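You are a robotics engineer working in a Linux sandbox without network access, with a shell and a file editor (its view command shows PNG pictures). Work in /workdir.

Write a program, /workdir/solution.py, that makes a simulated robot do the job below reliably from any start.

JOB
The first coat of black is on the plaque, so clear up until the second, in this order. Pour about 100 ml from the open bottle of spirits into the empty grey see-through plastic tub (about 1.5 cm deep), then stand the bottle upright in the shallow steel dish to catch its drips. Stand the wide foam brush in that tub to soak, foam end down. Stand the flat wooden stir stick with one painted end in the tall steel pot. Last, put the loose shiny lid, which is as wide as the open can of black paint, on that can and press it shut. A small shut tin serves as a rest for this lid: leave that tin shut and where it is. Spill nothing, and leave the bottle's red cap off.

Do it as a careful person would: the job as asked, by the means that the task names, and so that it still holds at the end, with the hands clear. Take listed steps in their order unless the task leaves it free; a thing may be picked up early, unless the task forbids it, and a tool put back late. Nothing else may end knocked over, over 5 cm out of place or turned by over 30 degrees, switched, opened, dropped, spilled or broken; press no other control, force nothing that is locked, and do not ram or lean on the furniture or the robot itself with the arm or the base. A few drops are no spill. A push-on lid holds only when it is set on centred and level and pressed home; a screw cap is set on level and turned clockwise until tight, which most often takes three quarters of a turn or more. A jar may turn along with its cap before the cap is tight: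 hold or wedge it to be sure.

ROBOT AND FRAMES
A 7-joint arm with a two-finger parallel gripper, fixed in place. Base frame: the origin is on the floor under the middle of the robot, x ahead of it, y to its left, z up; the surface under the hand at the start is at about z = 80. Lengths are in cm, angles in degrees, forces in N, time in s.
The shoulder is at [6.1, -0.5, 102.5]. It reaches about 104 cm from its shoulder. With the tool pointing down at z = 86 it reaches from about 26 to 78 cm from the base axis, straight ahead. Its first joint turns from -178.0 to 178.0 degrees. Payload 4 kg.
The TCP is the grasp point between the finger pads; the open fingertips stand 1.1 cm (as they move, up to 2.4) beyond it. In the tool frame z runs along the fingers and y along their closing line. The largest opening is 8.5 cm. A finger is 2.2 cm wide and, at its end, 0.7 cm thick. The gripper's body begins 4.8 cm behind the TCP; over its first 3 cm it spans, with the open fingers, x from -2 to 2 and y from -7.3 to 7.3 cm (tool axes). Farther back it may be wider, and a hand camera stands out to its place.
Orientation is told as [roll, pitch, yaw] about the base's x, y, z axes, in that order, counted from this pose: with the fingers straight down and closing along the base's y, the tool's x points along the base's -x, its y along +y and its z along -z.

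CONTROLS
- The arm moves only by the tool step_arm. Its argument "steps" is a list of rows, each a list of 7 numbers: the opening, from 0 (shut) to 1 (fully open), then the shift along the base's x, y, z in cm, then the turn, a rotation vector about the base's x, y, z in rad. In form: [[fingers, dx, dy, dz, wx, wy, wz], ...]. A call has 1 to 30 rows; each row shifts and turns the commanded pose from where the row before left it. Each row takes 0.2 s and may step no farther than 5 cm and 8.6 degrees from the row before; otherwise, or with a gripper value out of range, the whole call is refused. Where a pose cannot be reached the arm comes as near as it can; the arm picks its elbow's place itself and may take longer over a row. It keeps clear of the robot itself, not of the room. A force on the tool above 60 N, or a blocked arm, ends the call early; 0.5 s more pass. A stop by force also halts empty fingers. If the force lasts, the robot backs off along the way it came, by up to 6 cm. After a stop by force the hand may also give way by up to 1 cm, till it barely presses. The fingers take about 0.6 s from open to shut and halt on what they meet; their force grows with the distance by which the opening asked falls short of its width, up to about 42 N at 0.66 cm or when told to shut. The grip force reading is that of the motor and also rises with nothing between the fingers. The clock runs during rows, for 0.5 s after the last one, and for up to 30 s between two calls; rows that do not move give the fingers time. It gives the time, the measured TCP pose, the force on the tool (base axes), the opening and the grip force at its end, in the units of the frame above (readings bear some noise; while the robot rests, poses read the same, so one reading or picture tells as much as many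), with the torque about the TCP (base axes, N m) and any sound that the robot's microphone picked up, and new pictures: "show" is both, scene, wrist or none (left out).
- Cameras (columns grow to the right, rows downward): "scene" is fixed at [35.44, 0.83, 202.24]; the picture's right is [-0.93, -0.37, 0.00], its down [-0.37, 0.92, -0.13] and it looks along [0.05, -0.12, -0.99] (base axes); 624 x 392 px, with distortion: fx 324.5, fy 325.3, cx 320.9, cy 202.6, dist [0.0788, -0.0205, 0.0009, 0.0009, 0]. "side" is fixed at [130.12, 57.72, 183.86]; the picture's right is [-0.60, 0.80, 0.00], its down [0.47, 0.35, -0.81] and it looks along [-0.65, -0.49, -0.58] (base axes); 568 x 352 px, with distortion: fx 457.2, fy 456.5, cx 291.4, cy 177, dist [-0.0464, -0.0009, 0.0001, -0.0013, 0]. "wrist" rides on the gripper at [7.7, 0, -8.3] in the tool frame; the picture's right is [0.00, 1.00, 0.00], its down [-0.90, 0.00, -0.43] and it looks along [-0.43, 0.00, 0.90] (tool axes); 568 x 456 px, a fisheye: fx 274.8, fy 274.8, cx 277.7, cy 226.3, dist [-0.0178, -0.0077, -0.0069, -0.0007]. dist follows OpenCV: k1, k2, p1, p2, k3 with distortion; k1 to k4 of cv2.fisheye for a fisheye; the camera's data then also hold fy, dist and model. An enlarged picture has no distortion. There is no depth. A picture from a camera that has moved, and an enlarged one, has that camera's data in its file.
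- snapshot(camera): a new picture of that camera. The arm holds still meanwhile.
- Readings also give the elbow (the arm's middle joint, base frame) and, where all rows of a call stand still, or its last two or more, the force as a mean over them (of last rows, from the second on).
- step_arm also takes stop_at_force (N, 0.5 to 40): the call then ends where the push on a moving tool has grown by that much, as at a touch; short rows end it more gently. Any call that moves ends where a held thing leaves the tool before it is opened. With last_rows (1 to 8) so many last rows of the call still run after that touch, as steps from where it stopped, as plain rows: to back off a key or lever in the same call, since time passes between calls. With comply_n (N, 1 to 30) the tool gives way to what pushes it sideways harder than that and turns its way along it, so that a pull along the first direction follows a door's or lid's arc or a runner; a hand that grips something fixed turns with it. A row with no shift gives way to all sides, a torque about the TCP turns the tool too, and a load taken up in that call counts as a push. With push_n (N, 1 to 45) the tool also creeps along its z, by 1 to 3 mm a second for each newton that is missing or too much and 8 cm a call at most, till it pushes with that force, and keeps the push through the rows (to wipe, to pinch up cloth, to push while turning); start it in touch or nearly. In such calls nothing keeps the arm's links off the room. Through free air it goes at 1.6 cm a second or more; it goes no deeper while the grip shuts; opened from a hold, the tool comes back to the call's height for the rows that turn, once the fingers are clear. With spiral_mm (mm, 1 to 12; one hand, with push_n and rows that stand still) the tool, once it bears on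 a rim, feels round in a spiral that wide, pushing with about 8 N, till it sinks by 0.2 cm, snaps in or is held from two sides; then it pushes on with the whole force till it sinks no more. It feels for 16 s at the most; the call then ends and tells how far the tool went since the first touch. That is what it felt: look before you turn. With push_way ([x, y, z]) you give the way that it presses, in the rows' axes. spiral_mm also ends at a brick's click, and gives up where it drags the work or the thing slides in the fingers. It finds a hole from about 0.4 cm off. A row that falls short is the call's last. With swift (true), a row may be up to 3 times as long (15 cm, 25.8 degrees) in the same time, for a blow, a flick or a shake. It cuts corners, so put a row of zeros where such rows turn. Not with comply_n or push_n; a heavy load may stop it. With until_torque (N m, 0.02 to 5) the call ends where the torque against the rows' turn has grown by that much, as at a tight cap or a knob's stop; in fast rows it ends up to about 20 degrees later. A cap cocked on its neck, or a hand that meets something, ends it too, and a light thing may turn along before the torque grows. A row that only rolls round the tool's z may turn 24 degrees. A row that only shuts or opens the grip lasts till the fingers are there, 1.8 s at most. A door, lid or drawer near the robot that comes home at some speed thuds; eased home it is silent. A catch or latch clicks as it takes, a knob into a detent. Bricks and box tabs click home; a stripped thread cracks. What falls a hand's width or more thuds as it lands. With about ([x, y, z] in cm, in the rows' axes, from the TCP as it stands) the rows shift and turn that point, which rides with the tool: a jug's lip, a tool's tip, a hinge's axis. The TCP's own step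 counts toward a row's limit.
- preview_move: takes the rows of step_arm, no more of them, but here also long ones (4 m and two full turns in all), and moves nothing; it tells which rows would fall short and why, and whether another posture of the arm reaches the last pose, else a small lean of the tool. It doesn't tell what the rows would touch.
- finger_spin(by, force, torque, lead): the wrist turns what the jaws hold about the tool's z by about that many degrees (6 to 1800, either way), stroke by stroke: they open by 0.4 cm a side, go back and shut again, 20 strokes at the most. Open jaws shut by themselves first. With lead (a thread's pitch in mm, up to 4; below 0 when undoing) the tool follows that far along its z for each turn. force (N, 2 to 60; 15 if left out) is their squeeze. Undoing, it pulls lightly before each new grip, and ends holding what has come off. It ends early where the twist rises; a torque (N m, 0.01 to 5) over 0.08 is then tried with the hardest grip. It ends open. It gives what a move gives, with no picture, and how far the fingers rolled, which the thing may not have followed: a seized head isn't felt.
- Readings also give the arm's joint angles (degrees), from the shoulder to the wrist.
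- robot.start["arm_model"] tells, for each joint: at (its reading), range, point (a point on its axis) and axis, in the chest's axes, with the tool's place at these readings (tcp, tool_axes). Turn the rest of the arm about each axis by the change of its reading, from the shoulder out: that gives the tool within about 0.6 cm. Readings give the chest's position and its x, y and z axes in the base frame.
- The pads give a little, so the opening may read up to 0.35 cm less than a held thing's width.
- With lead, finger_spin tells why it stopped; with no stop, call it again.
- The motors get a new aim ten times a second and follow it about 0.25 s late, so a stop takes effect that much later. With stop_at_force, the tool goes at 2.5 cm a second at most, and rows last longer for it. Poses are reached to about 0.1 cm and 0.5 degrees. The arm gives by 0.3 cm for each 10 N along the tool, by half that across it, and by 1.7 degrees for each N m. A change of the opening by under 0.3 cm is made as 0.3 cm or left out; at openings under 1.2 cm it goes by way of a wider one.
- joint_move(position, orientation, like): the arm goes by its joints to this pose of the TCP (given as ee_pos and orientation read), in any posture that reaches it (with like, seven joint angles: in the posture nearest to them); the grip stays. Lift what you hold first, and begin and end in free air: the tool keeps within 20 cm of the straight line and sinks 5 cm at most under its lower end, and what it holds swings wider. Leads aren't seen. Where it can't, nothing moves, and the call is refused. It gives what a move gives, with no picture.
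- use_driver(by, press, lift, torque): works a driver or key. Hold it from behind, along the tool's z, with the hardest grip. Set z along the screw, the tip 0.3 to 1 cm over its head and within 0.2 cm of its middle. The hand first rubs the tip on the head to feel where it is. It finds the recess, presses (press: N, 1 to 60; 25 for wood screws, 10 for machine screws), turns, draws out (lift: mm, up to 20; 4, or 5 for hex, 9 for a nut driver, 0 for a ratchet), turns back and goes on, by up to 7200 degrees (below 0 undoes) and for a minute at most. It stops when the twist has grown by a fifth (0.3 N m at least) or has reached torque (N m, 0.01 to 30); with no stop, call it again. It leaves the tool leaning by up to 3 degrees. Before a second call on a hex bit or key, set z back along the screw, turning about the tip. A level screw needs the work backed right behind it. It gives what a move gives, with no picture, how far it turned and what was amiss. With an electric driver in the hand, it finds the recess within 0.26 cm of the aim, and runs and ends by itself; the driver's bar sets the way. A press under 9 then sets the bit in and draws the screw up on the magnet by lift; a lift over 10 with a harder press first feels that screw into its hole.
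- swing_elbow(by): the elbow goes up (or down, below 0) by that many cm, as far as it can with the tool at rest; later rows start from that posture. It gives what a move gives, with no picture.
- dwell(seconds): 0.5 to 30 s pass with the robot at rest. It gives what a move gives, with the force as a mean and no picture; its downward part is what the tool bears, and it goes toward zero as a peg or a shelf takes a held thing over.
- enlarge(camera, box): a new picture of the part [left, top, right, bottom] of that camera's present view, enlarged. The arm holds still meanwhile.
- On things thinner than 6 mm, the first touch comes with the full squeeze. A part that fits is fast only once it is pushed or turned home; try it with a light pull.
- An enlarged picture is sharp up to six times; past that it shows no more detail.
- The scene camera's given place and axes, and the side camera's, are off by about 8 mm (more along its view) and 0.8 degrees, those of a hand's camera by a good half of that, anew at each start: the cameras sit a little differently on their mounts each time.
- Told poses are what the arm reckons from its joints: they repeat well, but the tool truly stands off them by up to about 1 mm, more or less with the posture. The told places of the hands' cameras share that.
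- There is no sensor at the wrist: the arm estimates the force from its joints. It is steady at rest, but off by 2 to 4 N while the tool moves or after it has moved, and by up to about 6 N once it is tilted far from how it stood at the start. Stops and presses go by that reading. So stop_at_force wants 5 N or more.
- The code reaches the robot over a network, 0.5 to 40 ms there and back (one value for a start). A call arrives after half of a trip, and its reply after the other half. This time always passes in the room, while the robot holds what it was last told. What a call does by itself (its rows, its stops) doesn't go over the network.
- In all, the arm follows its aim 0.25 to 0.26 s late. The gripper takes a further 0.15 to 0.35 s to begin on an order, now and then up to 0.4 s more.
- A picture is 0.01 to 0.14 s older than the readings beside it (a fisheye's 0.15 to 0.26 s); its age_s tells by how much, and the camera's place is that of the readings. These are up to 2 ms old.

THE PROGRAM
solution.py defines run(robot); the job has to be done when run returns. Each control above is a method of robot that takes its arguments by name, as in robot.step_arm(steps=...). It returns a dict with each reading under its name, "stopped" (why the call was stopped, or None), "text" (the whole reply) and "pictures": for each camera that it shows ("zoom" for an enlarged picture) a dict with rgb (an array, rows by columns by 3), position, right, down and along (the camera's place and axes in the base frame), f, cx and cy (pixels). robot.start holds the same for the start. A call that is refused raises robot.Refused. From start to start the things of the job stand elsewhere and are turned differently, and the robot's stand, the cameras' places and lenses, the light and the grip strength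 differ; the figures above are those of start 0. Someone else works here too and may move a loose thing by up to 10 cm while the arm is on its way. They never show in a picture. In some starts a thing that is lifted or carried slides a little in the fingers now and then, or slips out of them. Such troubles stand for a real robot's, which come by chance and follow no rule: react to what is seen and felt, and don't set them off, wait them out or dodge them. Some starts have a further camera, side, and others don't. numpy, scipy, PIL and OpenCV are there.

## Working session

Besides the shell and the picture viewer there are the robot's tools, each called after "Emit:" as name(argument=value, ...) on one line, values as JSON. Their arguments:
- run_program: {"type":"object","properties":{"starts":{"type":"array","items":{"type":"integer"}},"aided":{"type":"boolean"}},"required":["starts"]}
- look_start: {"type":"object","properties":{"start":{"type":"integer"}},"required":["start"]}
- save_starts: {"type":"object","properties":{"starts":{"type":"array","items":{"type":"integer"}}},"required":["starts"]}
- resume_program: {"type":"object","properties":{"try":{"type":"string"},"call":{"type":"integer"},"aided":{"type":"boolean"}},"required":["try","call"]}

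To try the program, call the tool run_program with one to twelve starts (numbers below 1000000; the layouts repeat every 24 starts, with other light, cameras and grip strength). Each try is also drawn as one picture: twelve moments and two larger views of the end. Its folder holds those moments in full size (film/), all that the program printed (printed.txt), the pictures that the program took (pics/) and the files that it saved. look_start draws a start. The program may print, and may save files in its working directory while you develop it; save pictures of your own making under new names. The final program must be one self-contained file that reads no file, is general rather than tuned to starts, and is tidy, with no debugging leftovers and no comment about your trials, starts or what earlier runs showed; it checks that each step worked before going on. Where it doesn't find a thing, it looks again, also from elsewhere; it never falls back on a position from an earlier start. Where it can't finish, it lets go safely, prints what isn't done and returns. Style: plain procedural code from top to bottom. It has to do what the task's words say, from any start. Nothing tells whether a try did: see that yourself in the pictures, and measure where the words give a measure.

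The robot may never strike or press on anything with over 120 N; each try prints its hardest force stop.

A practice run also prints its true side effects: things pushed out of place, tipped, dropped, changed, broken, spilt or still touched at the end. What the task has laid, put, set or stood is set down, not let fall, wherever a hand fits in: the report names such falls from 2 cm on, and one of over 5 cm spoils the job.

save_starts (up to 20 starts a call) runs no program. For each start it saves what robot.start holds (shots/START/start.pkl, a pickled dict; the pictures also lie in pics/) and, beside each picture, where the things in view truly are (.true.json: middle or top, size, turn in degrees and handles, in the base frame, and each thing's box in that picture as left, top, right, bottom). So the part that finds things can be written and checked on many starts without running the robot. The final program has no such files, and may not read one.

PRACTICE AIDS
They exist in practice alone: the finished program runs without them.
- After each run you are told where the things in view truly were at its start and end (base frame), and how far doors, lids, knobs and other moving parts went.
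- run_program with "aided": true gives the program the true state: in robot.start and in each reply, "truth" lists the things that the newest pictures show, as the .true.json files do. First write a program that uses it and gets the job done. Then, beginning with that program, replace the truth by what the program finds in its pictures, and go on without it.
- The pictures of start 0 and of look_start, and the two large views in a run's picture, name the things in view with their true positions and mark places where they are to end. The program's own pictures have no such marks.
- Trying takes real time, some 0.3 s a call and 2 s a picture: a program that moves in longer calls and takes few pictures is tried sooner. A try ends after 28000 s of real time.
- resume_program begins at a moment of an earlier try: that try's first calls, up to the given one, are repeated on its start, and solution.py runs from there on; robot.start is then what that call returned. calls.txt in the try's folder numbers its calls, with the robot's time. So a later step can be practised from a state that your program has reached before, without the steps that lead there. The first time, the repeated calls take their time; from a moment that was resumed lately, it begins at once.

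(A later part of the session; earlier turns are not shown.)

```bash
cd /workdir && cat src/f_1look.py; cat src/e11.py src/x_dev.py; cat sum.sh sum2.sh
```

```text
# ---------------------------------------------------------------- keeping track of the things

# The headings and dips from which the hand looks over the bench; the second round is for what the first missed.
SURVEYS = [[(55, 72), (25, 52), (-10, 75), (-45, 52), (-78, 72)],
           [(-95, 55), (-60, 70), (-25, 45), (5, 62), (40, 45), (70, 60)]]
BENCH, BENCH_HALF = np.array([25.0, -10.0]), 80
seen = {}   # for each round thing, its sightings since it last moved


def look(cameras=None):
    """Fresh views, taken with the arm at rest."""
    weight(0.5)
    return [as_view(arm["robot"].snapshot(camera=camera)["pictures"][camera], camera)
            for camera in cameras or arm["cameras"]]


def enlarged(view, middle, half):
    """A sharper view of what lies within half (cm) of a point; the view itself if it doesn't show the point."""
    pixel, size = project(view, middle), np.array(view["clear"].shape[::-1])
    margin = half * view["f"] / np.linalg.norm(middle - view["position"])
    if (pixel < 0).any() or (pixel > size).any():
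        return view
    box = np.concatenate([np.maximum(pixel - margin, 0), np.minimum(pixel + margin, size)]).astype(int)
    try:
        picture = arm["robot"].enlarge(camera=view["camera"], box=box.tolist())["pictures"]["zoom"]
    except arm["robot"].Refused:
        return view
    return as_view(picture, view["camera"], view["white"])


def loaded_fingers():
    """The balls that cover the fingers and what they hold."""
    held = arm["held"]
    return np.vstack([OPEN_FINGERS if held["gap"] > 4 else SHUT_FINGERS, held["load"]]) if held else OPEN_FINGERS


def held_names():
    return [arm["held"]["name"]] if arm["held"] else []


def past_load(views):
    """The views without what the hand holds."""
    tcp, tool = arm["pose"]
    balls = arm["held"]["load"] if arm["held"] else []
    return [masked(view, [tcp + tool @ ball[:3] + BALL * (ball[3] - 0.5) for ball in balls]) for view in views]


def record(name, sights):
    """Keep new sightings of a thing: all from the hand, and the latest from each fixed camera."""
    fixed = {sight["view"]["camera"] for sight in sights} - {"wrist"}
    seen[name] = [sight for sight in seen.get(name, [])[-9:] if sight["view"]["camera"] not in fixed] + sights


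def recalibrate():
    places = {name: things[name] for name, sights in seen.items() if sights}
    things.update(calibrate([sight for name in places for sight in seen[name]], places))


def locate(name, views):
    """Bring a round thing's place up to date. Gives whether it was seen."""
    fit = spotted(past_load(views), name)
    if fit is None:
        return False
    place, sights = fit
    if np.median([np.linalg.norm(misfit(sight, things[name])) * sight["doubt"] * sight["grain"] for sight in sights]) > 0.6:
        seen[name], things[name] = [], place
    record(name, sights)
    things[name] = place_from(seen[name], things[name])
    return True


def note_bar(name, middle, along):
    things[name], in_way[name] = {"middle": middle, "along": along}, bar_cylinders(name, middle, along)


def is_propped(middle):
    return middle[2] > TABLE + 4


def fit_lying(name, views, middle, along, raised):
    """Fit the brush or stick where it lies; raised allows for its resting on something. Gives whether it fits."""
    views = views if is_propped(middle) else [masked(view, standing_parts()) for view in views]
    moves = free_moves(along, unit(np.cross(UP, along)), 0.6, 0.5, 0.04, *((1.5, 0.12) if raised else (1e-3, 1e-3)))
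    score, middle, along = bar_fit(views, name, middle, along, moves)
    if score > BAR_SHOWS:
        note_bar(name, middle, along)
    return score > BAR_SHOWS


def locate_lying(name, views, near, half):
    """Bring the pose of the lying brush or stick up to date. Gives whether it was seen."""
    score, middle, along = bar_search(table_maps(views, near, half), name, near)
    last = things.get(name)
    if last and (score < 0.38 or is_propped(last["middle"]) or (apart(middle, last["middle"]) < 1.5 and along @ last["along"] > 0.99)):
        return fit_lying(name, views, last["middle"], last["along"], False)
    return score >= 0.38 and fit_lying(name, views, middle, along, len(views) > 1)


def sight(name, views):
    if name in BARS:
        return locate_lying(name, views, things[name]["middle"][:2], 30)
    return locate(name, views)


def refresh(views):
    """Bring the places of all round things up to date, and with them the cameras' mounts."""
    for name in list(seen):
        locate(name, views)
    recalibrate()
    if "bottle" not in seen:
        things["bottle"] = things["dish"]
    if "lid" in seen:
        things["tin"] = things["lid"]


def overview(stops):
    """Views of the bench from high up."""
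    views = []
    for heading, dip in stops:
        travel(postures(backed((point(arm["shoulder"] + 27 * level(heading), 75), aimed(heading, dip)), -WRIST_BACK))[0])
        views += look(["wrist"])
    return views + look([camera for camera in arm["cameras"] if camera != "wrist"])


def identify(views):
    """Find all things in the views, and calibrate the cameras by them. Gives the names of those not found."""
    places = {}
    for name in CIRCLES:
        places.update({name: place for score, place in search(views, name, BENCH, BENCH_HALF, 1.2)[::-1]
                       if score > LIKELY[name] and all(apart(place, spot) > CIRCLES[other][0][0] + 1.5
                                                       for other, spot in places.items())})
    if "turntable" in places:
        in_way["turntable"] = [(*places.pop("turntable"), 13.7, TABLE + 7.6)]
    things.update(places)
    for reach_cm in (1.5, 0.6):
        seen.clear()
        for name in set(CLEAR) & set(places):
            sights = [sighting(view, name, things[name], reach_cm * (1 if view["camera"] == "wrist" else 2)) for view in views]
            sights = [sight for sight in sights if sight and sight["score"] > 0.7 * CLEAR[name]]
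            if sights:
                seen[name] = sights
        if seen:
            recalibrate()
    if "lid" in seen:
        things["tin"] = things["lid"]
    in_way["boards"] = boards_in(table_maps(views, BENCH, BENCH_HALF), BENCH)
    return ([name for name in CLEAR if name not in seen]
            + [name for name in BARS if not locate_lying(name, views, BENCH, BENCH_HALF)])


def survey():
    views = []
    for stops in SURVEYS:
        views += overview(stops)
        missing = identify(views)
        if not missing:
            return
    raise Trouble("not found: " + ", ".join(missing))


def kept_level():
    """Whether the hand holds a thing that it must not tip."""
    return bool(arm["held"]) and arm["held"]["name"] in ("bottle", "lid")


def peeks(target, slope, view, start, _):
    """Options to bring the hand's camera to where it looks down on a point, past the fingers and their load."""
    rays = [unit([aside, -up, 1]) @ view["axes"] for aside in (0, -0.5, 0.5, -0.95, 0.95) for up in (0.05, 0.35)]
    rays = [start[1].T @ ray for ray in rays if sampled(view, (view["position"] + 30 * ray + 4 * BALL)[None])[1].all()]
    if kept_level():
        heading, taken = heading_of(start[1][:, 2]), arm["held"]["taken"][1]
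        upright = turn(UP, heading - heading_of(taken[:, 2])) @ taken
        stances = [turn(level(heading + 90), nod) @ upright @ turn(UP, roll)
                   for nod in (0, 12, 24) for roll in (0, -20, 20, -38, 38)]
    else:
        stances = [aimed(bearing(target), dip) for dip in range(10, 91, 10)]
    options = []
    for axes, ray in [(turn(UP, swing) @ stance, ray) for swing in (0, -35, 35, -70, 70) for stance in stances for ray in rays]:
        miss = abs(np.degrees(np.arcsin(-axes[2] @ ray)) - slope)
        for distance in (28, 36, 46) if miss < 7 else ():
            end = target - axes @ (WRIST_CAMERA + distance * ray), axes
            options.append({"cost": miss / 8 + distance / 15, "legs": [
                leg(carried(start, end, 0) if kept_level() else [end], loaded_fingers(), held_names())]})
    return options


def peek(target, slope=58):
    """Move to where the hand's camera sees a point well, and give fresh views."""
    view = past_load(look(["wrist"]))[0]
    option = plan([partial(peeks, target, slope, view)], "look from nearby", anew=not kept_level())
    if kept_level():
        follow(option["legs"], cm=2.5, degrees=5)
    else:
        begin(option, loaded_fingers())
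    return look()


def middle_of(name):
    return things[name]["middle"] if name in BARS else point(things[name], BULK[name][1] / 2)


def find(name):
    """Make sure of where a thing is, looking from elsewhere if need be."""
    views = look()
    if not arm["held"]:
        refresh(views)
    if sight(name, views) or sight(name, peek(middle_of(name))):
        return
    for stops in SURVEYS if not arm["held"] else ():
        views = overview(stops)
        if locate_lying(name, views, BENCH, BENCH_HALF) if name in BARS else locate(name, views):
            return
    raise Trouble(f"the {name} is not to be seen")
real_run=run
def run(robot):
    import traceback
    robot=dev_start(robot)
    def wrap(name):
        f=globals()[name]
        def g(*a,**k):
            t=time.process_time(); CALLS.write(f'# {name} {a[:1] if a and isinstance(a[0],str) else ""}\n')
            r=f(*a,**k)
            if name=='plan': print('plan',a[1],round(r['total'],1),'idx',r['index'],f'{time.process_time()-t:.1f}s')
            if name=='survey': print({k:(np.round(v,2) if k not in BARS else v) for k,v in things.items()},mounts['wrist'],len(in_way['boards']))
            if name=='peek': print('peeked',a[0])
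            pickle.dump((things,in_way,mounts,seen,spirits,{k:v for k,v in arm.items() if k not in('robot','reply')}),open(f'state_{robot.n}.pkl','wb')) if name in STEPS else 0
            return r
        globals()[name]=g
    STEPS=('survey','pour','stand_bottle','stand_long','lay_lid','recover')
    for n in STEPS+('plan','peek','find','approach','bring','press_lid','grip'): wrap(n)
    try: real_run(robot)
    except Exception: print(traceback.format_exc()[-1500:])

import pickle, sys, time, json, os
LOG=[]; TR={}
NAMES={'spirits bottle':'bottle','rinsing tub':'tub','steel parts dish':'dish','dish':'dish','brush pot':'pot','black enamel can':'can','black enamel can lid':'lid','small enamel tin':'tin','lid':'cap','wide foam brush':'brush','stir stick':'stick','turntable tray':'turntable'}
STD={'time_s','ee_pos','orientation','contact_force','ft_torque','finger_gap','gripper_force','joint angles','elbow','chest position','chest axes','truth','pictures','text','stopped','mean force',"joints allow a turn about the tool's z of"}
def eat(r):
    for t in r.get('truth') or []:
        TR[t['name']]=t
def truth_things(tr=None):
    for n,t in (tr or TR).items():
        k=NAMES.get(n)
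        if k is None: continue
        c=np.array(t.get('centre') or t['top'],float)
        if k in('brush','stick'): things[k]={'middle':c[:2],'heading':t['yaw']}
        elif k=='turntable': in_way['clutter']=[(c[0],c[1],13,87)]
        else: things[k]=c[:2]
    if 'lid' in things and 'tin' not in things: things['tin']=things['lid']
class Spy:
    def __init__(s,robot): s.r=robot; s.start=robot.start; s.Refused=robot.Refused; s.n=0; eat(robot.start)
    def __getattr__(s,name):
        def f(**kw):
            try: r=getattr(s.r,name)(**kw)
            except s.Refused as e: CALLS.write(f'REFUSED {name} {str(kw)[:400]} {e}\n'); raise
            s.n+=1; eat(r)
            LOG.append((s.n,name,kw,{k:v for k,v in r.items() if k!='pictures'}))
            if 'ee_pos' in r:
                ex={k[:90]:str(v)[:120] for k,v in r.items() if k not in STD}
                CALLS.write(f"{s.n} {name} t={r['time_s']} p={r['ee_pos']} o={r['orientation']} F={r.get('mean force',r['contact_force'])} gap={r['finger_gap']} g={r['gripper_force']} q={[round(x) for x in r['joint angles']]} {r['stopped'] or ''} {ex or ''}\n")
            return r
        return f
def dev_start(robot):
    global CALLS
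    sys.stdout=open('out.txt','w',buffering=1); CALLS=open('spy.txt','w',buffering=1)
    np.set_printoptions(suppress=True,precision=2,linewidth=160)
    if 'arm_model' not in robot.start: robot.start['arm_model']=pickle.load(open('/workdir/shots/0/start.pkl','rb'))['arm_model']
    return Spy(robot)
def dev_setup(robot):
    robot=dev_start(robot); arm['robot']=robot; load_model(robot.start); noted(robot.start); arm['aim']=arm['pose']; arm['opening']=1.0 if robot.start['gripper_force']<5 and robot.start['finger_gap']>.5 else 0.0
    return robot
def dump(): pickle.dump(LOG,open('log.pkl','wb'))
def brief(tag=''):
    r=arm['reply']; print(tag,r['time_s'],r['ee_pos'],'F',r.get('mean force',r['contact_force']),'T',r['ft_torque'],'gap',r['finger_gap'],r['gripper_force'],r['stopped'] or '',{k:v for k,v in r.items() if k not in STD} or '')
def dproject(c,P):
    d=np.asarray(P,float)-c['position']; x,y,z=d@c['right'],d@c['down'],d@c['along']
    x,y=x/z,y/z; r2=x*x+y*y; k=c.get('dist')
    if c.get('model')=='fisheye':
        r=np.sqrt(r2)+1e-9; t=np.arctan(r); s=t*(1+k[0]*t**2+k[1]*t**4+k[2]*t**6+k[3]*t**8)/r; x,y=x*s,y*s
    elif k is not None:
        s=1+k[0]*r2+k[1]*r2**2+k[4]*r2**3; x,y=x*s+2*k[2]*x*y+k[3]*(r2+2*x*x),y*s+k[2]*(r2+2*y*y)+2*k[3]*x*y
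    return np.stack([c['cx']+c['f']*x,c['cy']+c.get('fy',c['f'])*y],-1)
def snap(c='wrist'): return arm['robot'].snapshot(camera=c)['pictures'][c]
FIX={}
def dzoom(name,P,half):
    if name=='wrist': c=snap()
    else:
        if name not in FIX: FIX[name]=snap(name)
        c=FIX[name]
    u,v=dproject(c,P); h=half*c['f']/np.linalg.norm(np.array(P)-c['position']); H,W=c['rgb'].shape[:2]
    try: return arm['robot'].enlarge(camera=name,box=[int(max(0,u-h)),int(max(0,v-h*.7)),int(min(W,u+h)),int(min(H,v+h*.7))])['pictures']['zoom']
    except arm['robot'].Refused as e: print('zoom refused',e)
def offline(n):
    import glob
    s=pickle.load(open(f'/workdir/shots/{n}/start.pkl','rb')); tr={}
    for m in (n,n+24,n-24):
        for f in glob.glob(f'/workdir/shots/{m}/pics/*true.json'):
            for t in json.load(open(f))['things']: tr.setdefault(t['name'],t)
    things.clear(); in_way.clear(); load_model(s); noted(s); arm['aim']=arm['pose']; truth_things(tr)
    if 'lid' not in things: things['lid']=things['tin']=np.array([26.9,-26.9])
    return s,tr
def loadpic(f):
    f=f.replace('.png',''); c=json.load(open(f+'.json'))
    for k in('position','right','down','along','dist'):
        if k in c: c[k]=np.array(c[k],float)
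    c['rgb']=np.ascontiguousarray(cv2.imread(f+'.png')[:,:,::-1]); return c
def circ(c,r,h,n=90):
    a=np.linspace(0,2*np.pi,n,endpoint=False); return np.stack([c[0]+r*np.cos(a),c[1]+r*np.sin(a),np.full(n,TABLE+h)],-1)
def draw(c,sets,sc=2,proj=None):
    im=cv2.resize(np.ascontiguousarray(c['rgb'][:,:,::-1]),None,fx=sc,fy=sc,interpolation=cv2.INTER_CUBIC)
    cols=[(0,0,255),(0,255,0),(255,0,0),(0,255,255),(255,0,255),(255,255,0)]
    for i,P in enumerate(sets):
        for u,v in ((proj or dproject)(c,P).reshape(-1,2)+.5)*sc-.5:
            if np.isfinite(u+v) and abs(u)+abs(v)<1e5: cv2.circle(im,(int(round(u)),int(round(v))),1,cols[i%6],-1)
    return im
for d in "$@"; do echo "== $d"; grep -v "^  pour\|^plan\|^  hold\|peeked\|^{\|^done\|^bottle stands\|^in hand\|^lowered" $d/out.txt | sed 's/array//g; s/  */ /g; s/\([0-9]\.[0-9][0-9]\)[0-9]*/\1/g; s/^stands \([a-z]*\) \([0-9.]*\).*tip/\1 \2/' | cut -c1-130 | uniq -c | sed 's/^ *1 //' | tr '\n' '|'; echo; done
for d in "$@"; do echo "== $d"; sed "s/array//g; s/  */ /g; s/\[ /[/g; s/ \]/]/g; s/\([0-9]\.[0-9]\)[0-9]/\1/g" $d/out.txt | grep -v "^in hand\|^lowered" | cut -c1-130 | uniq -c | sed 's/^ *1 //'; done
```

```bash
cd /workdir && cat src/f_2steps.py
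```

```text
# ---------------------------------------------------------------- taking and bringing

SEEN = []  # DEV
astray = set()   # the long things that have left the fingers
FIRM = 17.5   # N; a grip that holds the bottle and is far from crushing it


def approach(name, stages, gap):
    """Bring the open fingers up to a thing, making sure of its place on the way. Gives the planned grip."""
    for _ in range(4):
        find(name)
        option, planned = plan(stages, f"take the {name}", anew=True), middle_of(name)
        set_fingers(gap)
        begin(option)
        views = look()
        refresh(views)
        if not sight(name, views) or apart(middle_of(name), planned) > 1.5:
            continue
        move([renewed(option, stages[0])["ready"]], cm=2.5)
        sight(name, look())
        if apart(middle_of(name), planned) < 1.5:
            return renewed(option, stages[0])
        move(option["legs"][0]["poses"][:1])
    raise Trouble(f"the {name} is not where it was seen")


def grip(name, option, squeezes, width, load):
    """Shut the fingers on a thing, step by step till they hold it firmly, and lift it.

    If they don't find its width, they let go and draw back.
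    """
    for squeeze in squeezes:
        gap = set_fingers(squeeze, 5)
        if arm["reply"]["gripper_force"] > FIRM:
            break
    if not width - 0.6 < gap < width + 0.5 or arm["reply"]["gripper_force"] < 3:
        set_fingers(min(width + 2, 8.5))
        move([option["ready"]], cm=1.5)
        raise Trouble(f"the fingers missed the {name}")
    arm["held"] = {"name": name, "gap": gap, "load": load, "taken": option["hold"], "pose": option.get("held")}
    move([option["lifted"]], cm=2.0)
    check_hold()


def holding():
    held, reply = arm["held"], arm["reply"]
    return bool(held) and abs(reply["finger_gap"] - held["gap"]) < 0.3 and reply["gripper_force"] > 3


def check_hold():
    if not holding():
        raise Trouble(f"the {arm['held']['name']} has slipped from the fingers")


def let_go():
    """Note that the hand is empty, and where a brush or stick has left it."""
    for name in set(held_names()) & set(BARS):
        things[name]["middle"] = point(arm["pose"][0] + arm["pose"][1] @ arm["held"]["pose"]["middle"], BARS[name]["height"])
        astray.add(name)
    arm["held"] = None


def release(gap):
    set_fingers(gap)
    let_go()


def rise(touching=(), balls=SHUT_FINGERS):
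    """Bring the hand up from where it has worked."""
    try:
        follow(plan([partial(ways_up, touching=touching, balls=balls)], "rise")["legs"])
    except Trouble:
        move([shifted(arm["aim"], 8 * UP)], cm=1.5)


def put_back():
    """Set down what the hand holds, where it was taken from if there is a way, and get clear."""
    held = arm["held"]

    def ways_back(start, _):
        end = shifted(held["taken"], 8 * UP)
        return [{"cost": height / 10, "legs": [leg(carried(start, end, height), loaded_fingers(), [held["name"], "tin"])]}
                for height in (0, 10, 20)]

    try:
        follow(plan([ways_back], "put it back")["legs"], cm=2.5, degrees=5)
    except Trouble:
        arm["aim"] = arm["pose"]
    lower((point(arm["aim"][0], 1.5), arm["aim"][1]), 0.0)
    release(min(held["gap"] + 2, 8.5))
    move([backed(arm["aim"], 8)], cm=1.5)
    rise(obstacles()[0])


def bring(target, stages, what):
    """Carry the held thing along the first leg of a plan, and make sure there of the target's place."""
    for _ in range(4):
        option, planned = plan(stages, what, arm["held"]["pose"]), things[target]
        follow(option["legs"][:1], **({"cm": 2.5, "degrees": 5} if kept_level() else {}))
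        views = look()
        check_hold()
        if not locate(target, views):
            here = arm["aim"]
            find(target)
            if apart(things[target], planned) < 1.5:
                move(carried(arm["aim"], here, 0), cm=2.5, degrees=5)
        if apart(things[target], planned) < 1.5:
            return option, views
    raise Trouble(f"the {target} is not where it was seen")


# ---------------------------------------------------------------- pouring

WANTED, ENOUGH = 102.0, 90.0   # ml
ML_PER_NEWTON = 149.0
ML_PER_CM = 72.0          # in the tub
LINE_OF_NONE = 0.45       # from where the liquid's line rises
RUN_OUT_TIME = 4.8        # s in which most of what stands over the bottle's lip runs out
# By tilt, the ml that stay in the bottle.
KEPT_TILTS = [66, 72, 75, 78, 81, 90, 93, 96, 99, 102]
KEPT = [680, 648, 618, 568, 491, 206, 119, 48, 14, 2]
FILLS = np.arange(100.0, 680.0, 2.0)
# For each way that the bottle may have been filled: what has run out by now, and how badly that fits the readings.
spirits = {"poured": 0 * FILLS, "misfit": 0 * FILLS, "time": 0.0}


def likely(values):
    """The mean of values that depend on the fill."""
    return float(np.average(values, weights=np.exp(spirits["misfit"].min() - spirits["misfit"])))


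def weigh_in(errors):
    """Count a reading against the fills, by its error for each in units of its noise."""
    spirits["misfit"] += 3 * np.log1p(errors ** 2 / 5)


def bottle_tilt():
    return float(np.degrees(np.arccos(arm["pose"][1][2] @ aimed(0, BOTTLE_DIP)[2])))


def excess(tilt):
    """For each fill, the ml that stand over the lip at this tilt."""
    return (FILLS - spirits["poured"] - np.interp(tilt, KEPT_TILTS, KEPT)).clip(0)


def run_on(tilt, time):
    """Reckon what runs out at this tilt up to this time."""
    spirits["poured"] = spirits["poured"] + excess(tilt) * (1 - np.exp((spirits["time"] - time) / RUN_OUT_TIME))
    spirits["time"] = time


def measure_bottle(view):
    """See how high the fingers are on the bottle. Gives how far it has slid since this was last seen."""
    check_hold()
    held = arm["held"]
    last, height = held["pose"], grip_height(view, held["pose"])
    if height is None or height > BOTTLE_GRIP + 4.5:
        put_back()
        raise Trouble("the bottle has slid far in the fingers")
    held.update(pose=height, load=bottle_load(height))
    return height - last


def take_bottle():
    option = approach("bottle", [bottle_grips, pours, bottle_stands, ways_up], 8.5)
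    reach(option["ready"])
    move([option["hold"]], cm=1.2)
    seen["bottle"] = []
    grip("bottle", option, (6.95, 6.63, 6.31, 6.0), 7.2, bottle_load(BOTTLE_GRIP))
    if measure_bottle(look(["wrist"])[0]) > 1.5:
        put_back()
        raise Trouble("the bottle slid in the fingers as it was lifted")


def run_out(pose_at, amount):
    """Tilt the bottle on, a little at a time, till this much in all has run out."""
    aim = float(np.clip(np.interp(-FILLS[spirits["misfit"] < spirits["misfit"].min() + 6].max() + likely(spirits["poured"]),
                                  -np.array(KEPT), KEPT_TILTS), 75, 100))
    move([pose_at(arm["held"]["pose"], tilt) for tilt in np.linspace(0, aim, 12)], cm=1.5, degrees=3)
    spirits["time"] = arm["reply"]["time_s"]
    last, rests, poured = None, 0, 0.0
    while aim < 104:
        tilt = bottle_tilt()
        force = np.array(noted(arm["robot"].dwell(seconds=0.5))["mean force"])
        run_on(tilt, arm["reply"]["time_s"] - 0.75)
        if rests and apart(force, last[0]) < 0.12:
            weigh_in(((spirits["poured"] - last[1]) / ML_PER_NEWTON - (force - last[0])[2]) / 0.018)
        before, poured, to_come = poured, likely(spirits["poured"]), likely(excess(tilt))
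        last, rests = (force, spirits["poured"]), rests + 1
        print("  pour", round(aim, 1), round(tilt, 1), arm["reply"]["time_s"], force, np.round([poured, to_come, likely(FILLS)]))  # DEV
        if (rests > 2 or before > 40) and poured + 0.25 * to_come > amount:
            run_on(tilt, arm["reply"]["time_s"] + 0.4)
            return aim
        if rests > 3 and to_come < 20 and poured + to_come < amount + 4:
            height = grip_height(as_view(arm["robot"].snapshot(camera="wrist")["pictures"]["wrist"], "wrist"), arm["held"]["pose"])
            arm["held"]["pose"] = height or arm["held"]["pose"]
            aim += min(2.0 if aim > 77 else 3.0, (amount + 16 - poured - to_come) / 32)
            move([pose_at(arm["held"]["pose"], aim)], degrees=4)
            run_on(tilt, arm["reply"]["time_s"] - 0.4)
            rests = 0
    return aim


def tilt_back(pose_at):
    move([pose_at(arm["held"]["pose"], tilt) for tilt in np.linspace(bottle_tilt() - 6, 0, 10)], cm=2.0, degrees=6)


def pour():
    """Pour by the weight that the bottle loses, see how deep it stands, and add what is missing."""
    if not arm["held"]:
        take_bottle()
    for _ in range(4):
        if likely(spirits["poured"]) < ENOUGH:
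            option, views = bring("tub", [pours, bottle_stands, ways_up], "pour")
            measure_bottle(views[0])
            pose_at = partial(pour_pose, option["heading"], option["side"])
            try:
                run_out(pose_at, WANTED)
            finally:
                if holding():
                    tilt_back(pose_at)
        middle, expected = point(things["tub"], 4), LINE_OF_NONE + spirits["poured"] / ML_PER_CM
        view = past_load([enlarged(peek(middle, 50)[0], middle, 9)])[0]
        height = liquid_line(view, likely(expected))
        print("poured", round(likely(spirits["poured"])), "fill", round(likely(FILLS)), "line", height)  # DEV
        SEEN.append((likely(spirits["poured"]), view))  # DEV
        if height is not None:
            weigh_in((expected - height) / 0.11)
        if likely(spirits["poured"]) > ENOUGH:
            return
    raise Trouble("too little has run into the tub")


def stand_bottle():
    if not arm["held"]:
        take_bottle()
    option, views = bring("dish", [bottle_stands, ways_up], "stand the bottle in the dish")
    measure_bottle(views[0])
    option = renewed(option, bottle_stands, arm["held"]["pose"])
    reach(option["above"])
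    move([shifted(option["stood"], 5.5 * UP)], cm=2.0)
    if not -1.0 < lower(option["stood"], 1.5, 6.0) < 2.5:
        move([option["above"]], cm=1.5)
        raise Trouble("the bottle does not come down on the floor of the dish")
    release(8.5)
    things["bottle"] = things["dish"]
    move([backed(arm["aim"], 8)], cm=1.5)
    rise(["bottle", "dish"], OPEN_FINGERS)
    place, sights = pinned(look(), "bottle", things["dish"], 2.0)
    print("bottle stands", evidence(sights), place - things["dish"])  # DEV
    if evidence(sights) < 0.8 or apart(place, things["dish"]) > 3:
        raise Trouble("the bottle does not stand in the dish")
    del seen["bottle"]


# ---------------------------------------------------------------- standing the brush and the stick

def pick_long(name, stages):
    shape = LONG[name]
    option = approach(name, stages, shape["around"])
    move([shifted(option["hold"], 1.2 * UP)], cm=2.0)
    if option["on table"]:
        lower(option["hold"], 0.6)
        ease_off(0.15 * UP)
    else:
        lower(option["hold"], 0.0)
    held = dict(option["held"], middle=option["held"]["middle"] + option["hold"][1].T @ (option["hold"][0] - arm["aim"][0]))
    grip(name, dict(option, held=held), [shape["squeeze"]], 2 * BARS[name]["half"], long_load(name, held))


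def take_long(name):
    """Pick up the brush or stick. Where it lies too tight for that, first lay it somewhere better."""
    stages = [partial(long_grips, name, False), partial(long_stands, name), ways_up]
    try:
        pick_long(name, stages)
    except NoWay:
        pick_long(name, [partial(long_grips, name, True), partial(long_lays, name)])
        arm["held"]["taken"] = plan([partial(long_lays, name)], f"lay the {name} down", arm["held"]["pose"])["laid"]
        put_back()
        if not stands(name):
            pick_long(name, stages)


def measure_hold(name, views):
    """See how the brush or stick now lies in the fingers."""
    (tcp, tool), held = arm["pose"], arm["held"]["pose"]
    middle, along = tcp + tool @ held["middle"], tool @ held["along"]
    views = [view if view["camera"] == "wrist" else enlarged(view, middle, 20) for view in views]
    score, middle, along = bar_fit(views, name, middle, along, free_moves(along, tool[:, 1], 1.0, 0.1, 0.02, 0.3, 0.08),
                                   np.cross(along, tool[:, 1]))
    print("in hand", name, round(score, 2), held, tool.T @ (middle - tcp), tool.T @ along)  # DEV
    if score > 0.5:
        arm["held"]["pose"] = {"middle": tool.T @ (middle - tcp), "along": tool.T @ along}


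def stands(name):
    """See how the brush or stick has come to rest after leaving the fingers. Gives whether it stands in its vessel."""
    vessel, near, views = LONG[name]["into"], things[name]["middle"], []
    for more, sure in ((look, 0.45), (partial(peek, point(near, 10)), 0.45), (partial(overview, SURVEYS[0]), BAR_SHOWS)):
        views += more()
        score, middle, along = bar_anyhow(views, name, near)
        print("rests", name, round(score, 2), middle, along, things[vessel], len(views))  # DEV
        if score < sure:
            continue
        note_bar(name, middle, along)
        tip = middle + BARS[name]["tip"] * along
        if apart(tip, things[vessel]) < CIRCLES[vessel][0][0] + 0.5 and tip[2] < TABLE + 5 and along[2] < -0.6:
            return True
        if score > 0.6 and not is_propped(middle):
            break
    return False


def stand_long(name):
    shape, stage = LONG[name], partial(long_stands, name)
    vessel = shape["into"]
    if not arm["held"]:
        if name in astray and stands(name):
            return
        take_long(name)
    option, views = bring(vessel, [stage, ways_up], f"stand the {name}")
    measure_hold(name, views)
    option = renewed(option, stage, arm["held"]["pose"])
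    move([option["above"]], cm=2.0, degrees=4)
    short = lower(option["stood"], -0.4)
    print("lowered", name, round(short, 2))  # DEV
    check_hold()
    if short > 3:
        move([option["above"]], cm=1.5)
        raise Trouble(f"the {name} does not go down into the {vessel}")
    release(shape["around"] + 1)
    in_way[name] = bar_cylinders(name, *leaning(name, option["heading"], shape["slant"]))
    move([backed(arm["aim"], 7)], cm=1.5)
    rise([name], finger_balls(shape["around"] + 1))
    if not stands(name):
        raise Trouble(f"the {name} does not stand in the {vessel}")


# ---------------------------------------------------------------- shutting the can

def measure_lid(views):
    """See with the fixed cameras where the held lid is, as against the can."""
    tcp, tool = arm["pose"]
    middle = tcp + tool @ arm["held"]["pose"]
    circles = [(radius, middle[2] - TABLE + height - LID_REST, side) for radius, height, side in CIRCLES["lid"]]
    shifts = []
    for view in views[1:]:
        view = enlarged(view, (middle + point(things["can"], CAN_TOP)) / 2, 15)
        lid = sighting(view, "lid", middle[:2], 2.5, circles)
        can = pinned(past_load([view]), "can", things["can"], 0.6)[0]
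        if lid and lid["score"] > CLEAR["lid"]:
            shifts.append(place_from([lid], middle[:2]) - middle[:2] - (can - things["can"]))
    print("lid in hand", shifts)  # DEV
    if shifts:
        arm["held"]["pose"] = arm["held"]["pose"] + np.mean(shifts, 0) @ tool[:2]


def lay_lid():
    """Bring the lid onto the can."""
    if not arm["held"]:
        option = approach("lid", [lid_grips, lid_sets, partial(ways_up, touching=["can"], balls=SHUT_FINGERS)], LID_GAP)
        reach(option["ready"])
        move([option["hold"]], cm=1.0)
        grip("lid", option, [0.0], 2 * LID_HALF, lid_load(option["held"]))
        seen.pop("lid")
    option, views = bring("can", [lid_sets], "lay the lid on the can")
    measure_lid(views)
    option = renewed(option, lid_sets, arm["held"]["pose"])
    move([option["above"]], cm=2.0, degrees=4)
    reach(shifted(option["laid"], 0.8 * UP))
    move([option["laid"]], cm=0.3)
    check_hold()
    release(LID_LOOSE)
    things["lid"] = things["can"]
    move(option["freeing"], cm=0.3, degrees=3)
    rise(["can", "lid"])


def press_lid(sweep):
    """Press on the lid's middle. Gives whether it was heard to snap home."""
    set_fingers(0.0)
    option = plan([partial(lid_presses, sweep)], "press the lid", anew=True)
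    begin(option, SHUT_FINGERS)
    planned = things["can"]
    if locate("can", look()) and apart(things["can"], planned) > 1.5:
        things["lid"] = things["can"]
        raise Trouble("the can is not where it was seen")
    print("can at press", things["can"] - planned)  # DEV
    option = renewed(option, partial(lid_presses, sweep))
    move(option["way"] + [shifted(option["touch"], 1.5 * UP)], cm=1.0 if sweep else 2.0)
    short = lower(option["touch"], 0.8)
    for force in (19, 26, 32):
        reply = noted(arm["robot"].step_arm(steps=[[0.0] * 7] * 8, push_n=force, push_way=[0, 0, -1]))
        print("press", round(short, 2), force, reply.get("heard"), arm["pose"][0] - option["touch"][0], reply["contact_force"])  # DEV
        if "snap" in str(reply.get("heard")):
            break
    ease_off(2 * UP)
    move([option["above"]])
    return "snap" in str(reply.get("heard"))


def shut_can():
    if apart(things["lid"], things["can"]) > 3:
        lay_lid()
    if not (press_lid(False) or press_lid(True)):
        raise Trouble("the lid has not snapped home")


# ---------------------------------------------------------------- the job

def recover():
    """After trouble: note whether the hand still holds its thing, and get an empty hand clear."""
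    weight(0.5)
    arm["aim"] = arm["pose"]
    if not holding():
        let_go()
        if arm["pose"][0][2] < TABLE + 14:
            rise(obstacles()[0])


def run(robot):
    arm.update(robot=robot, held=None, opening=1.0,
               cameras=["wrist"] + [camera for camera in ("scene", "side") if camera in robot.start["pictures"]])
    load_model(robot.start)
    noted(robot.start)
    arm["aim"] = arm["pose"]
    steps = [("find the things", survey, 1),
             ("pour the spirits into the tub", pour, 5),
             ("stand the bottle in the dish", stand_bottle, 3),
             ("stand the brush in the tub", partial(stand_long, "brush"), 8),
             ("stand the stick in the pot", partial(stand_long, "stick"), 8),
             ("shut the can", shut_can, 3)]
    for number, (what, step, tries) in enumerate(steps):
        for _ in range(tries):
            try:
                step()
                print("done", what, arm["reply"]["time_s"])  # DEV
                break
            except (Trouble, robot.Refused) as trouble:
                print(f"Trying to {what}: {trouble}.")
                recover()
        else:
            if holding():
                put_back()
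            print("Not done: " + "; ".join(what for what, _, _ in steps[number:]) + ".")
            return
    print("All done.")
```

```bash
cd /workdir && sh sum2.sh runs/029_start52 runs/029_start67; ls runs/029_start52 runs/029_start52/film; cat src/e18.py; grep -n "stopped\|ended\|heard\|#" runs/029_start52/spy.txt | cut -c1-260 | tail -60
```

```text
== runs/029_start52
DROP 0.5 steep -0.4
truth [51.2, -41.2, 82.4] 89.0 92 rests brush 0.4 [51.2 -41.0 82.6] [0.0 0.9 0.2] [60.3 -27.5] 3
truth [51.2, -41.2, 82.4] 89.0 92 rests brush 0.5 [51.2 -41.2 82.5] [0.0 0.9 0.2] [60.3 -27.5] 6
truth [51.2, -41.2, 82.4] 89.0 92 rests brush 0.4 [51.2 -41.2 82.5] [0.0 0.9 0.2] [60.3 -27.5] 13
truth [46.6, -34.5, 98.2] 134.0 99 rests brush 0.7 [46.7 -34.4 98.7] [-0.5 0.6 0.5] [60.2 -27.4] 3
truth [31.8, -40.1, 82.4] 77.0 78 rests brush 0.3 [31.9 -60.0 93.9] [-0.2 -0.4 -0.8] [60.2 -27.4] 6
truth [31.8, -40.1, 82.4] 77.0 78 rests brush 0.4 [31.7 -40.2 82.4] [0.2 0.9 0.2] [60.2 -27.4] 13
DROP 0.6 steep -0.6
truth [63.6, -40.3, 88.9] 69.0 63 rests brush 0.7 [63.5 -40.4 89.1] [0.2 0.7 -0.5] [60.2 -27.4] 3
truth [63.6, -40.3, 88.9] 69.0 63 rests brush 0.7 [63.6 -40.4 89.1] [0.2 0.7 -0.5] [60.2 -27.4] 6
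truth [63.6, -40.3, 88.9] 69.0 63 rests brush 0.6 [63.6 -40.4 89.1] [0.2 0.7 -0.5] [60.2 -27.4] 13
truth [44.9, -41.5, 80.8] 72.0 2 rests brush 0.8 [44.9 -41.5 80.8] [0.3 0.9 0.0] [60.3 -27.3] 3
truth [61.0, -32.1, 90.7] 99.0 59 rests brush 0.7 [61.0 -32.1 90.8] [-0.0 0.5 -0.8] [60.2 -27.4] 3
DONE brush
DROP 0.5 steep -0.0
truth [18.1, -45.2, 80.2] 105.0 0 rests stick 0.7 [18.0 -45.1 80.3] [-0.2 0.9 0.0] [1.3 -39.6] 3
DROP 0.7 steep -0.4
truth [-56.8, -33.4, 0.2] 137.0 0 rests stick 0.2 [5.5 -61.3 89.0] [0.8 -0.0 0.6] [1.3 -39.6] 3
truth [-56.8, -33.4, 0.2] 137.0 0 rests stick 0.1 [13.4 -63.3 95.3] [0.8 -0.0 0.5] [1.3 -39.6] 6
truth [-56.8, -33.4, 0.2] 137.0 0 rests stick 0.1 [3.6 -64.1 91.6] [-0.3 -0.0 -0.9] [1.3 -39.6] 13
the stick is not to be seen
truth [-56.8, -33.4, 0.2] 137.0 0 rests stick 0.2 [9.0 -63.3 92.2] [0.8 0. 0.5] [1.3 -39.6] 3
truth [-56.8, -33.4, 0.2] 137.0 0 rests stick 0.1 [3.7 -63.7 91.6] [-0.3 -0. -0.9] [1.3 -39.6] 6
truth [-56.8, -33.4, 0.2] 137.0 0 rests stick 0.1 [3.4 -64.5 91.6] [-0.3 -0.0 -0.9] [1.3 -39.6] 13
the stick is not to be seen
truth [-56.8, -33.4, 0.2] 137.0 0 rests stick 0.2 [14.1 -63.5 95.9] [0.8 -0.0 0.5] [1.3 -39.6] 3
truth [-56.8, -33.4, 0.2] 137.0 0 rests stick 0.1 [3.5 -64.1 91.6] [-0.3 -0.0 -0.9] [1.3 -39.6] 6
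truth [-56.8, -33.4, 0.2] 137.0 0 rests stick 0.1 [3.5 -64.3 91.6] [-0.3 -0.0 -0.9] [1.3 -39.6] 13
the stick is not to be seen
== runs/029_start67
DROP 0.5 steep 0.0
truth [38.1, -51.4, 80.8] -138.0 2 rests brush 0.8 [38.0 -51.3 81.0] [-0.7 -0.6 0.0] [44.0 -33.6] 3
DROP 0.5 steep -0.5
truth [52.3, -38.8, 81.0] -117.0 176 rests brush 0.6 [52.0 -39.0 81.0] [-0.4 -0.9 0.0] [44.0 -33.6] 3
truth [47.0, -33.2, 92.1] -171.0 103 rests brush 0.4 [46.9 -33. 91.7] [-0.2 -0.0 -0.9] [44.1 -33.6] 3
truth [47.0, -33.2, 92.1] -171.0 103 rests brush 0.5 [47.0 -32.9 92.1] [-0.2 -0.0 -0.9] [44.1 -33.6] 6
DONE brush
DROP 0.6 steep -0.0
truth [15.5, -51.6, 85.7] 143.0 22 rests stick 0.7 [15.5 -51.6 86.0] [-0.7 0.5 0.3] [1.4 -43.] 3
truth [15.5, -51.6, 85.7] 143.0 22 rests stick 0.8 [15.5 -51.5 86.0] [-0.7 0.5 0.3] [1.4 -43.] 6
truth [15.5, -51.6, 85.7] 143.0 22 rests stick 0.6 [15.5 -51.5 85.9] [-0.7 0.5 0.3] [1.4 -43.] 13
DROP 0.8 steep -0.9
truth [6.1, -41.5, 93.1] -162.0 57 rests stick 0.4 [5.9 -41.6 93.1] [-0.5 -0.1 -0.8] [1.4 -43.0] 3
truth [6.1, -41.5, 93.1] -162.0 57 rests stick 0.5 [5.9 -41.4 93.3] [-0.5 -0.1 -0.8] [1.4 -43.0] 6
DONE stick
runs/029_start52:
calls.txt
film
film.png
out.txt
pics
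printed.txt
solution.py
spy.txt

runs/029_start52/film:
00_0s.png
01_89s.png
02_167s.png
03_300s.png
04_407s.png
05_470s.png
06_554s.png
07_652s.png
08_715s.png
09_784s.png
10_828s.png
11_883s.png
def vsave(V): return [{k:v for k,v in w.items() if k!='colour'} for w in V]
def run(robot):
    import traceback
    global follow, bar_anyhow
    robot=dev_start(robot); D=[]
    rng=np.random.default_rng(int(abs(robot.start['ee_pos'][0])*100)); drops={'brush':0,'stick':0}
    f0,b0=follow,bar_anyhow
    def follow(legs,**k):
        n=arm['held'] and arm['held']['name']
        if n in drops and drops[n]<2 and sys._getframe(1).f_code.co_name=='bring':
            drops[n]+=1; P=legs[0]['poses']; f=rng.uniform(.45,1.0); move(P[:int(len(P)*f+.5)]); a=arm['pose'][1]@arm['held']['pose']['along']
            set_fingers(5); weight(1.5); raise Trouble(f'DROP {f:.2f} steep {a[2]:.2f}')
        return f0(legs,**k)
    def bar_anyhow(V,name,near):
        r=b0(V,name,near); t=[v for k,v in TR.items() if NAMES.get(k)==name]
        print('truth',t[0]['centre'],t[0]['yaw'],t[0]['tilt'],end=' '); return r
    try:
        arm.update(robot=robot, held=None, opening=1.0, cameras=["wrist"] + [c for c in ("scene", "side") if c in robot.start["pictures"]])
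        load_model(robot.start); noted(robot.start); arm["aim"]=arm["pose"]
        survey()
        for name in ('brush','stick'):
            for k in range(5):
                try: stand_long(name); print('DONE',name); break
                except Trouble as e: print(e); recover()
    except Exception: print(traceback.format_exc()[-1500:])
20:36 step_arm t=89.2 p=[38.72, -37.64, 82.47] o=[0.0, 19.9, -157.8] F=[0.7, 2.3, 0.7] gap=4.05 g=0.1 q=[-64, 39, -4, 99, -26, 42, 103] stopped in row 9: the force on the tool changed by as much as was asked; the commanded pose now lies on the row's line, as f
58:100 step_arm t=189.9 p=[42.75, -32.49, 84.21] o=[0.2, -0.1, -91.7] F=[0.8, 1.9, 1.0] gap=1.08 g=42.9 q=[-43, 37, -2, 94, 2, 48, 128] stopped in row 19: the force on the tool changed by as much as was asked; the commanded pose now lies on the row's line, as 
59:101 step_arm t=191.1 p=[42.67, -32.5, 84.0] o=[0.2, -0.1, -91.8] F=[-1.3, 1.4, 1.8] gap=1.08 g=42.6 q=[-43, 37, -2, 95, 2, 48, 128] stopped in row 3: the force on the tool changed by as much as was asked; the commanded pose now lies on the row's line, as fa
66:112 joint_move t=205.2 p=[31.5, -38.07, 114.84] o=[25.7, 30.5, -139.6] F=[2.1, 2.1, 0.2] gap=3.13 g=0.1 q=[-77, 9, 4, 91, -40, 76, 124]  {'heard': 'thud'}
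127:218 step_arm t=374.8 p=[47.26, -38.65, 88.4] o=[-0.1, 50.0, 69.3] F=[-1.6, -0.3, -0.3] gap=1.08 g=42.4 q=[-16, 47, 3, 90, 57, 62, -129] stopped in row 21: the force on the tool changed by as much as was asked; the commanded pose now lies on the row's line,
128:219 step_arm t=376.0 p=[47.24, -38.7, 87.83] o=[-0.4, 49.9, 69.0] F=[-3.2, -0.4, -0.4] gap=1.08 g=43.0 q=[-16, 47, 4, 90, 57, 61, -130] stopped in row 4: the force on the tool changed by as much as was asked; the commanded pose now lies on the row's line, 
129:220 step_arm t=377.2 p=[47.29, -38.69, 87.35] o=[-0.4, 50.0, 68.9] F=[-1.6, -0.1, 0.0] gap=1.08 g=42.7 q=[-16, 48, 4, 90, 57, 60, -130] stopped in row 3: the force on the tool changed by as much as was asked; the commanded pose now lies on the row's line, 
142:245 step_arm t=421.1 p=[43.0, -47.75, 82.22] o=[0.1, -0.1, 72.5] F=[-1.4, 1.2, 2.1] gap=4.05 g=0.1 q=[-52, 52, 0, 67, 0, 61, -55] stopped in row 9: the force on the tool changed by as much as was asked; the commanded pose now lies on the row's line, as far
179:311 step_arm t=535.9 p=[18.49, -47.07, 82.19] o=[0.1, 0.1, 105.1] F=[-0.2, 1.1, -0.4] gap=4.21 g=0.2 q=[-74, 39, 2, 96, -2, 45, 2] stopped in row 9: the force on the tool changed by as much as was asked; the commanded pose now lies on the row's line, as fa
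183:315 step_arm t=547.8 p=[-13.37, -39.73, 103.79] o=[-0.2, 28.3, 0.0] F=[-0.1, 0.7, -1.7] gap=2.69 g=21.1 q=[-67, 17, 39, 99, 19, 62, -84]  {'heard': 'thud'}
184:316 step_arm t=549.7 p=[-13.36, -39.71, 103.68] o=[-0.2, 28.3, 0.0] F=[-0.33, 0.88, -1.27] gap=4.99 g=0.0 q=[-67, 17, 39, 99, 19, 62, -84]  {'heard': 'thud, thud'}
185:317 dwell t=551.7 p=[-13.35, -39.71, 103.68] o=[-0.2, 28.3, 0.0] F=[-0.32, 0.92, -1.13] gap=4.99 g=0.1 q=[-67, 17, 39, 99, 19, 62, -84]  {'heard': 'thud'}
```

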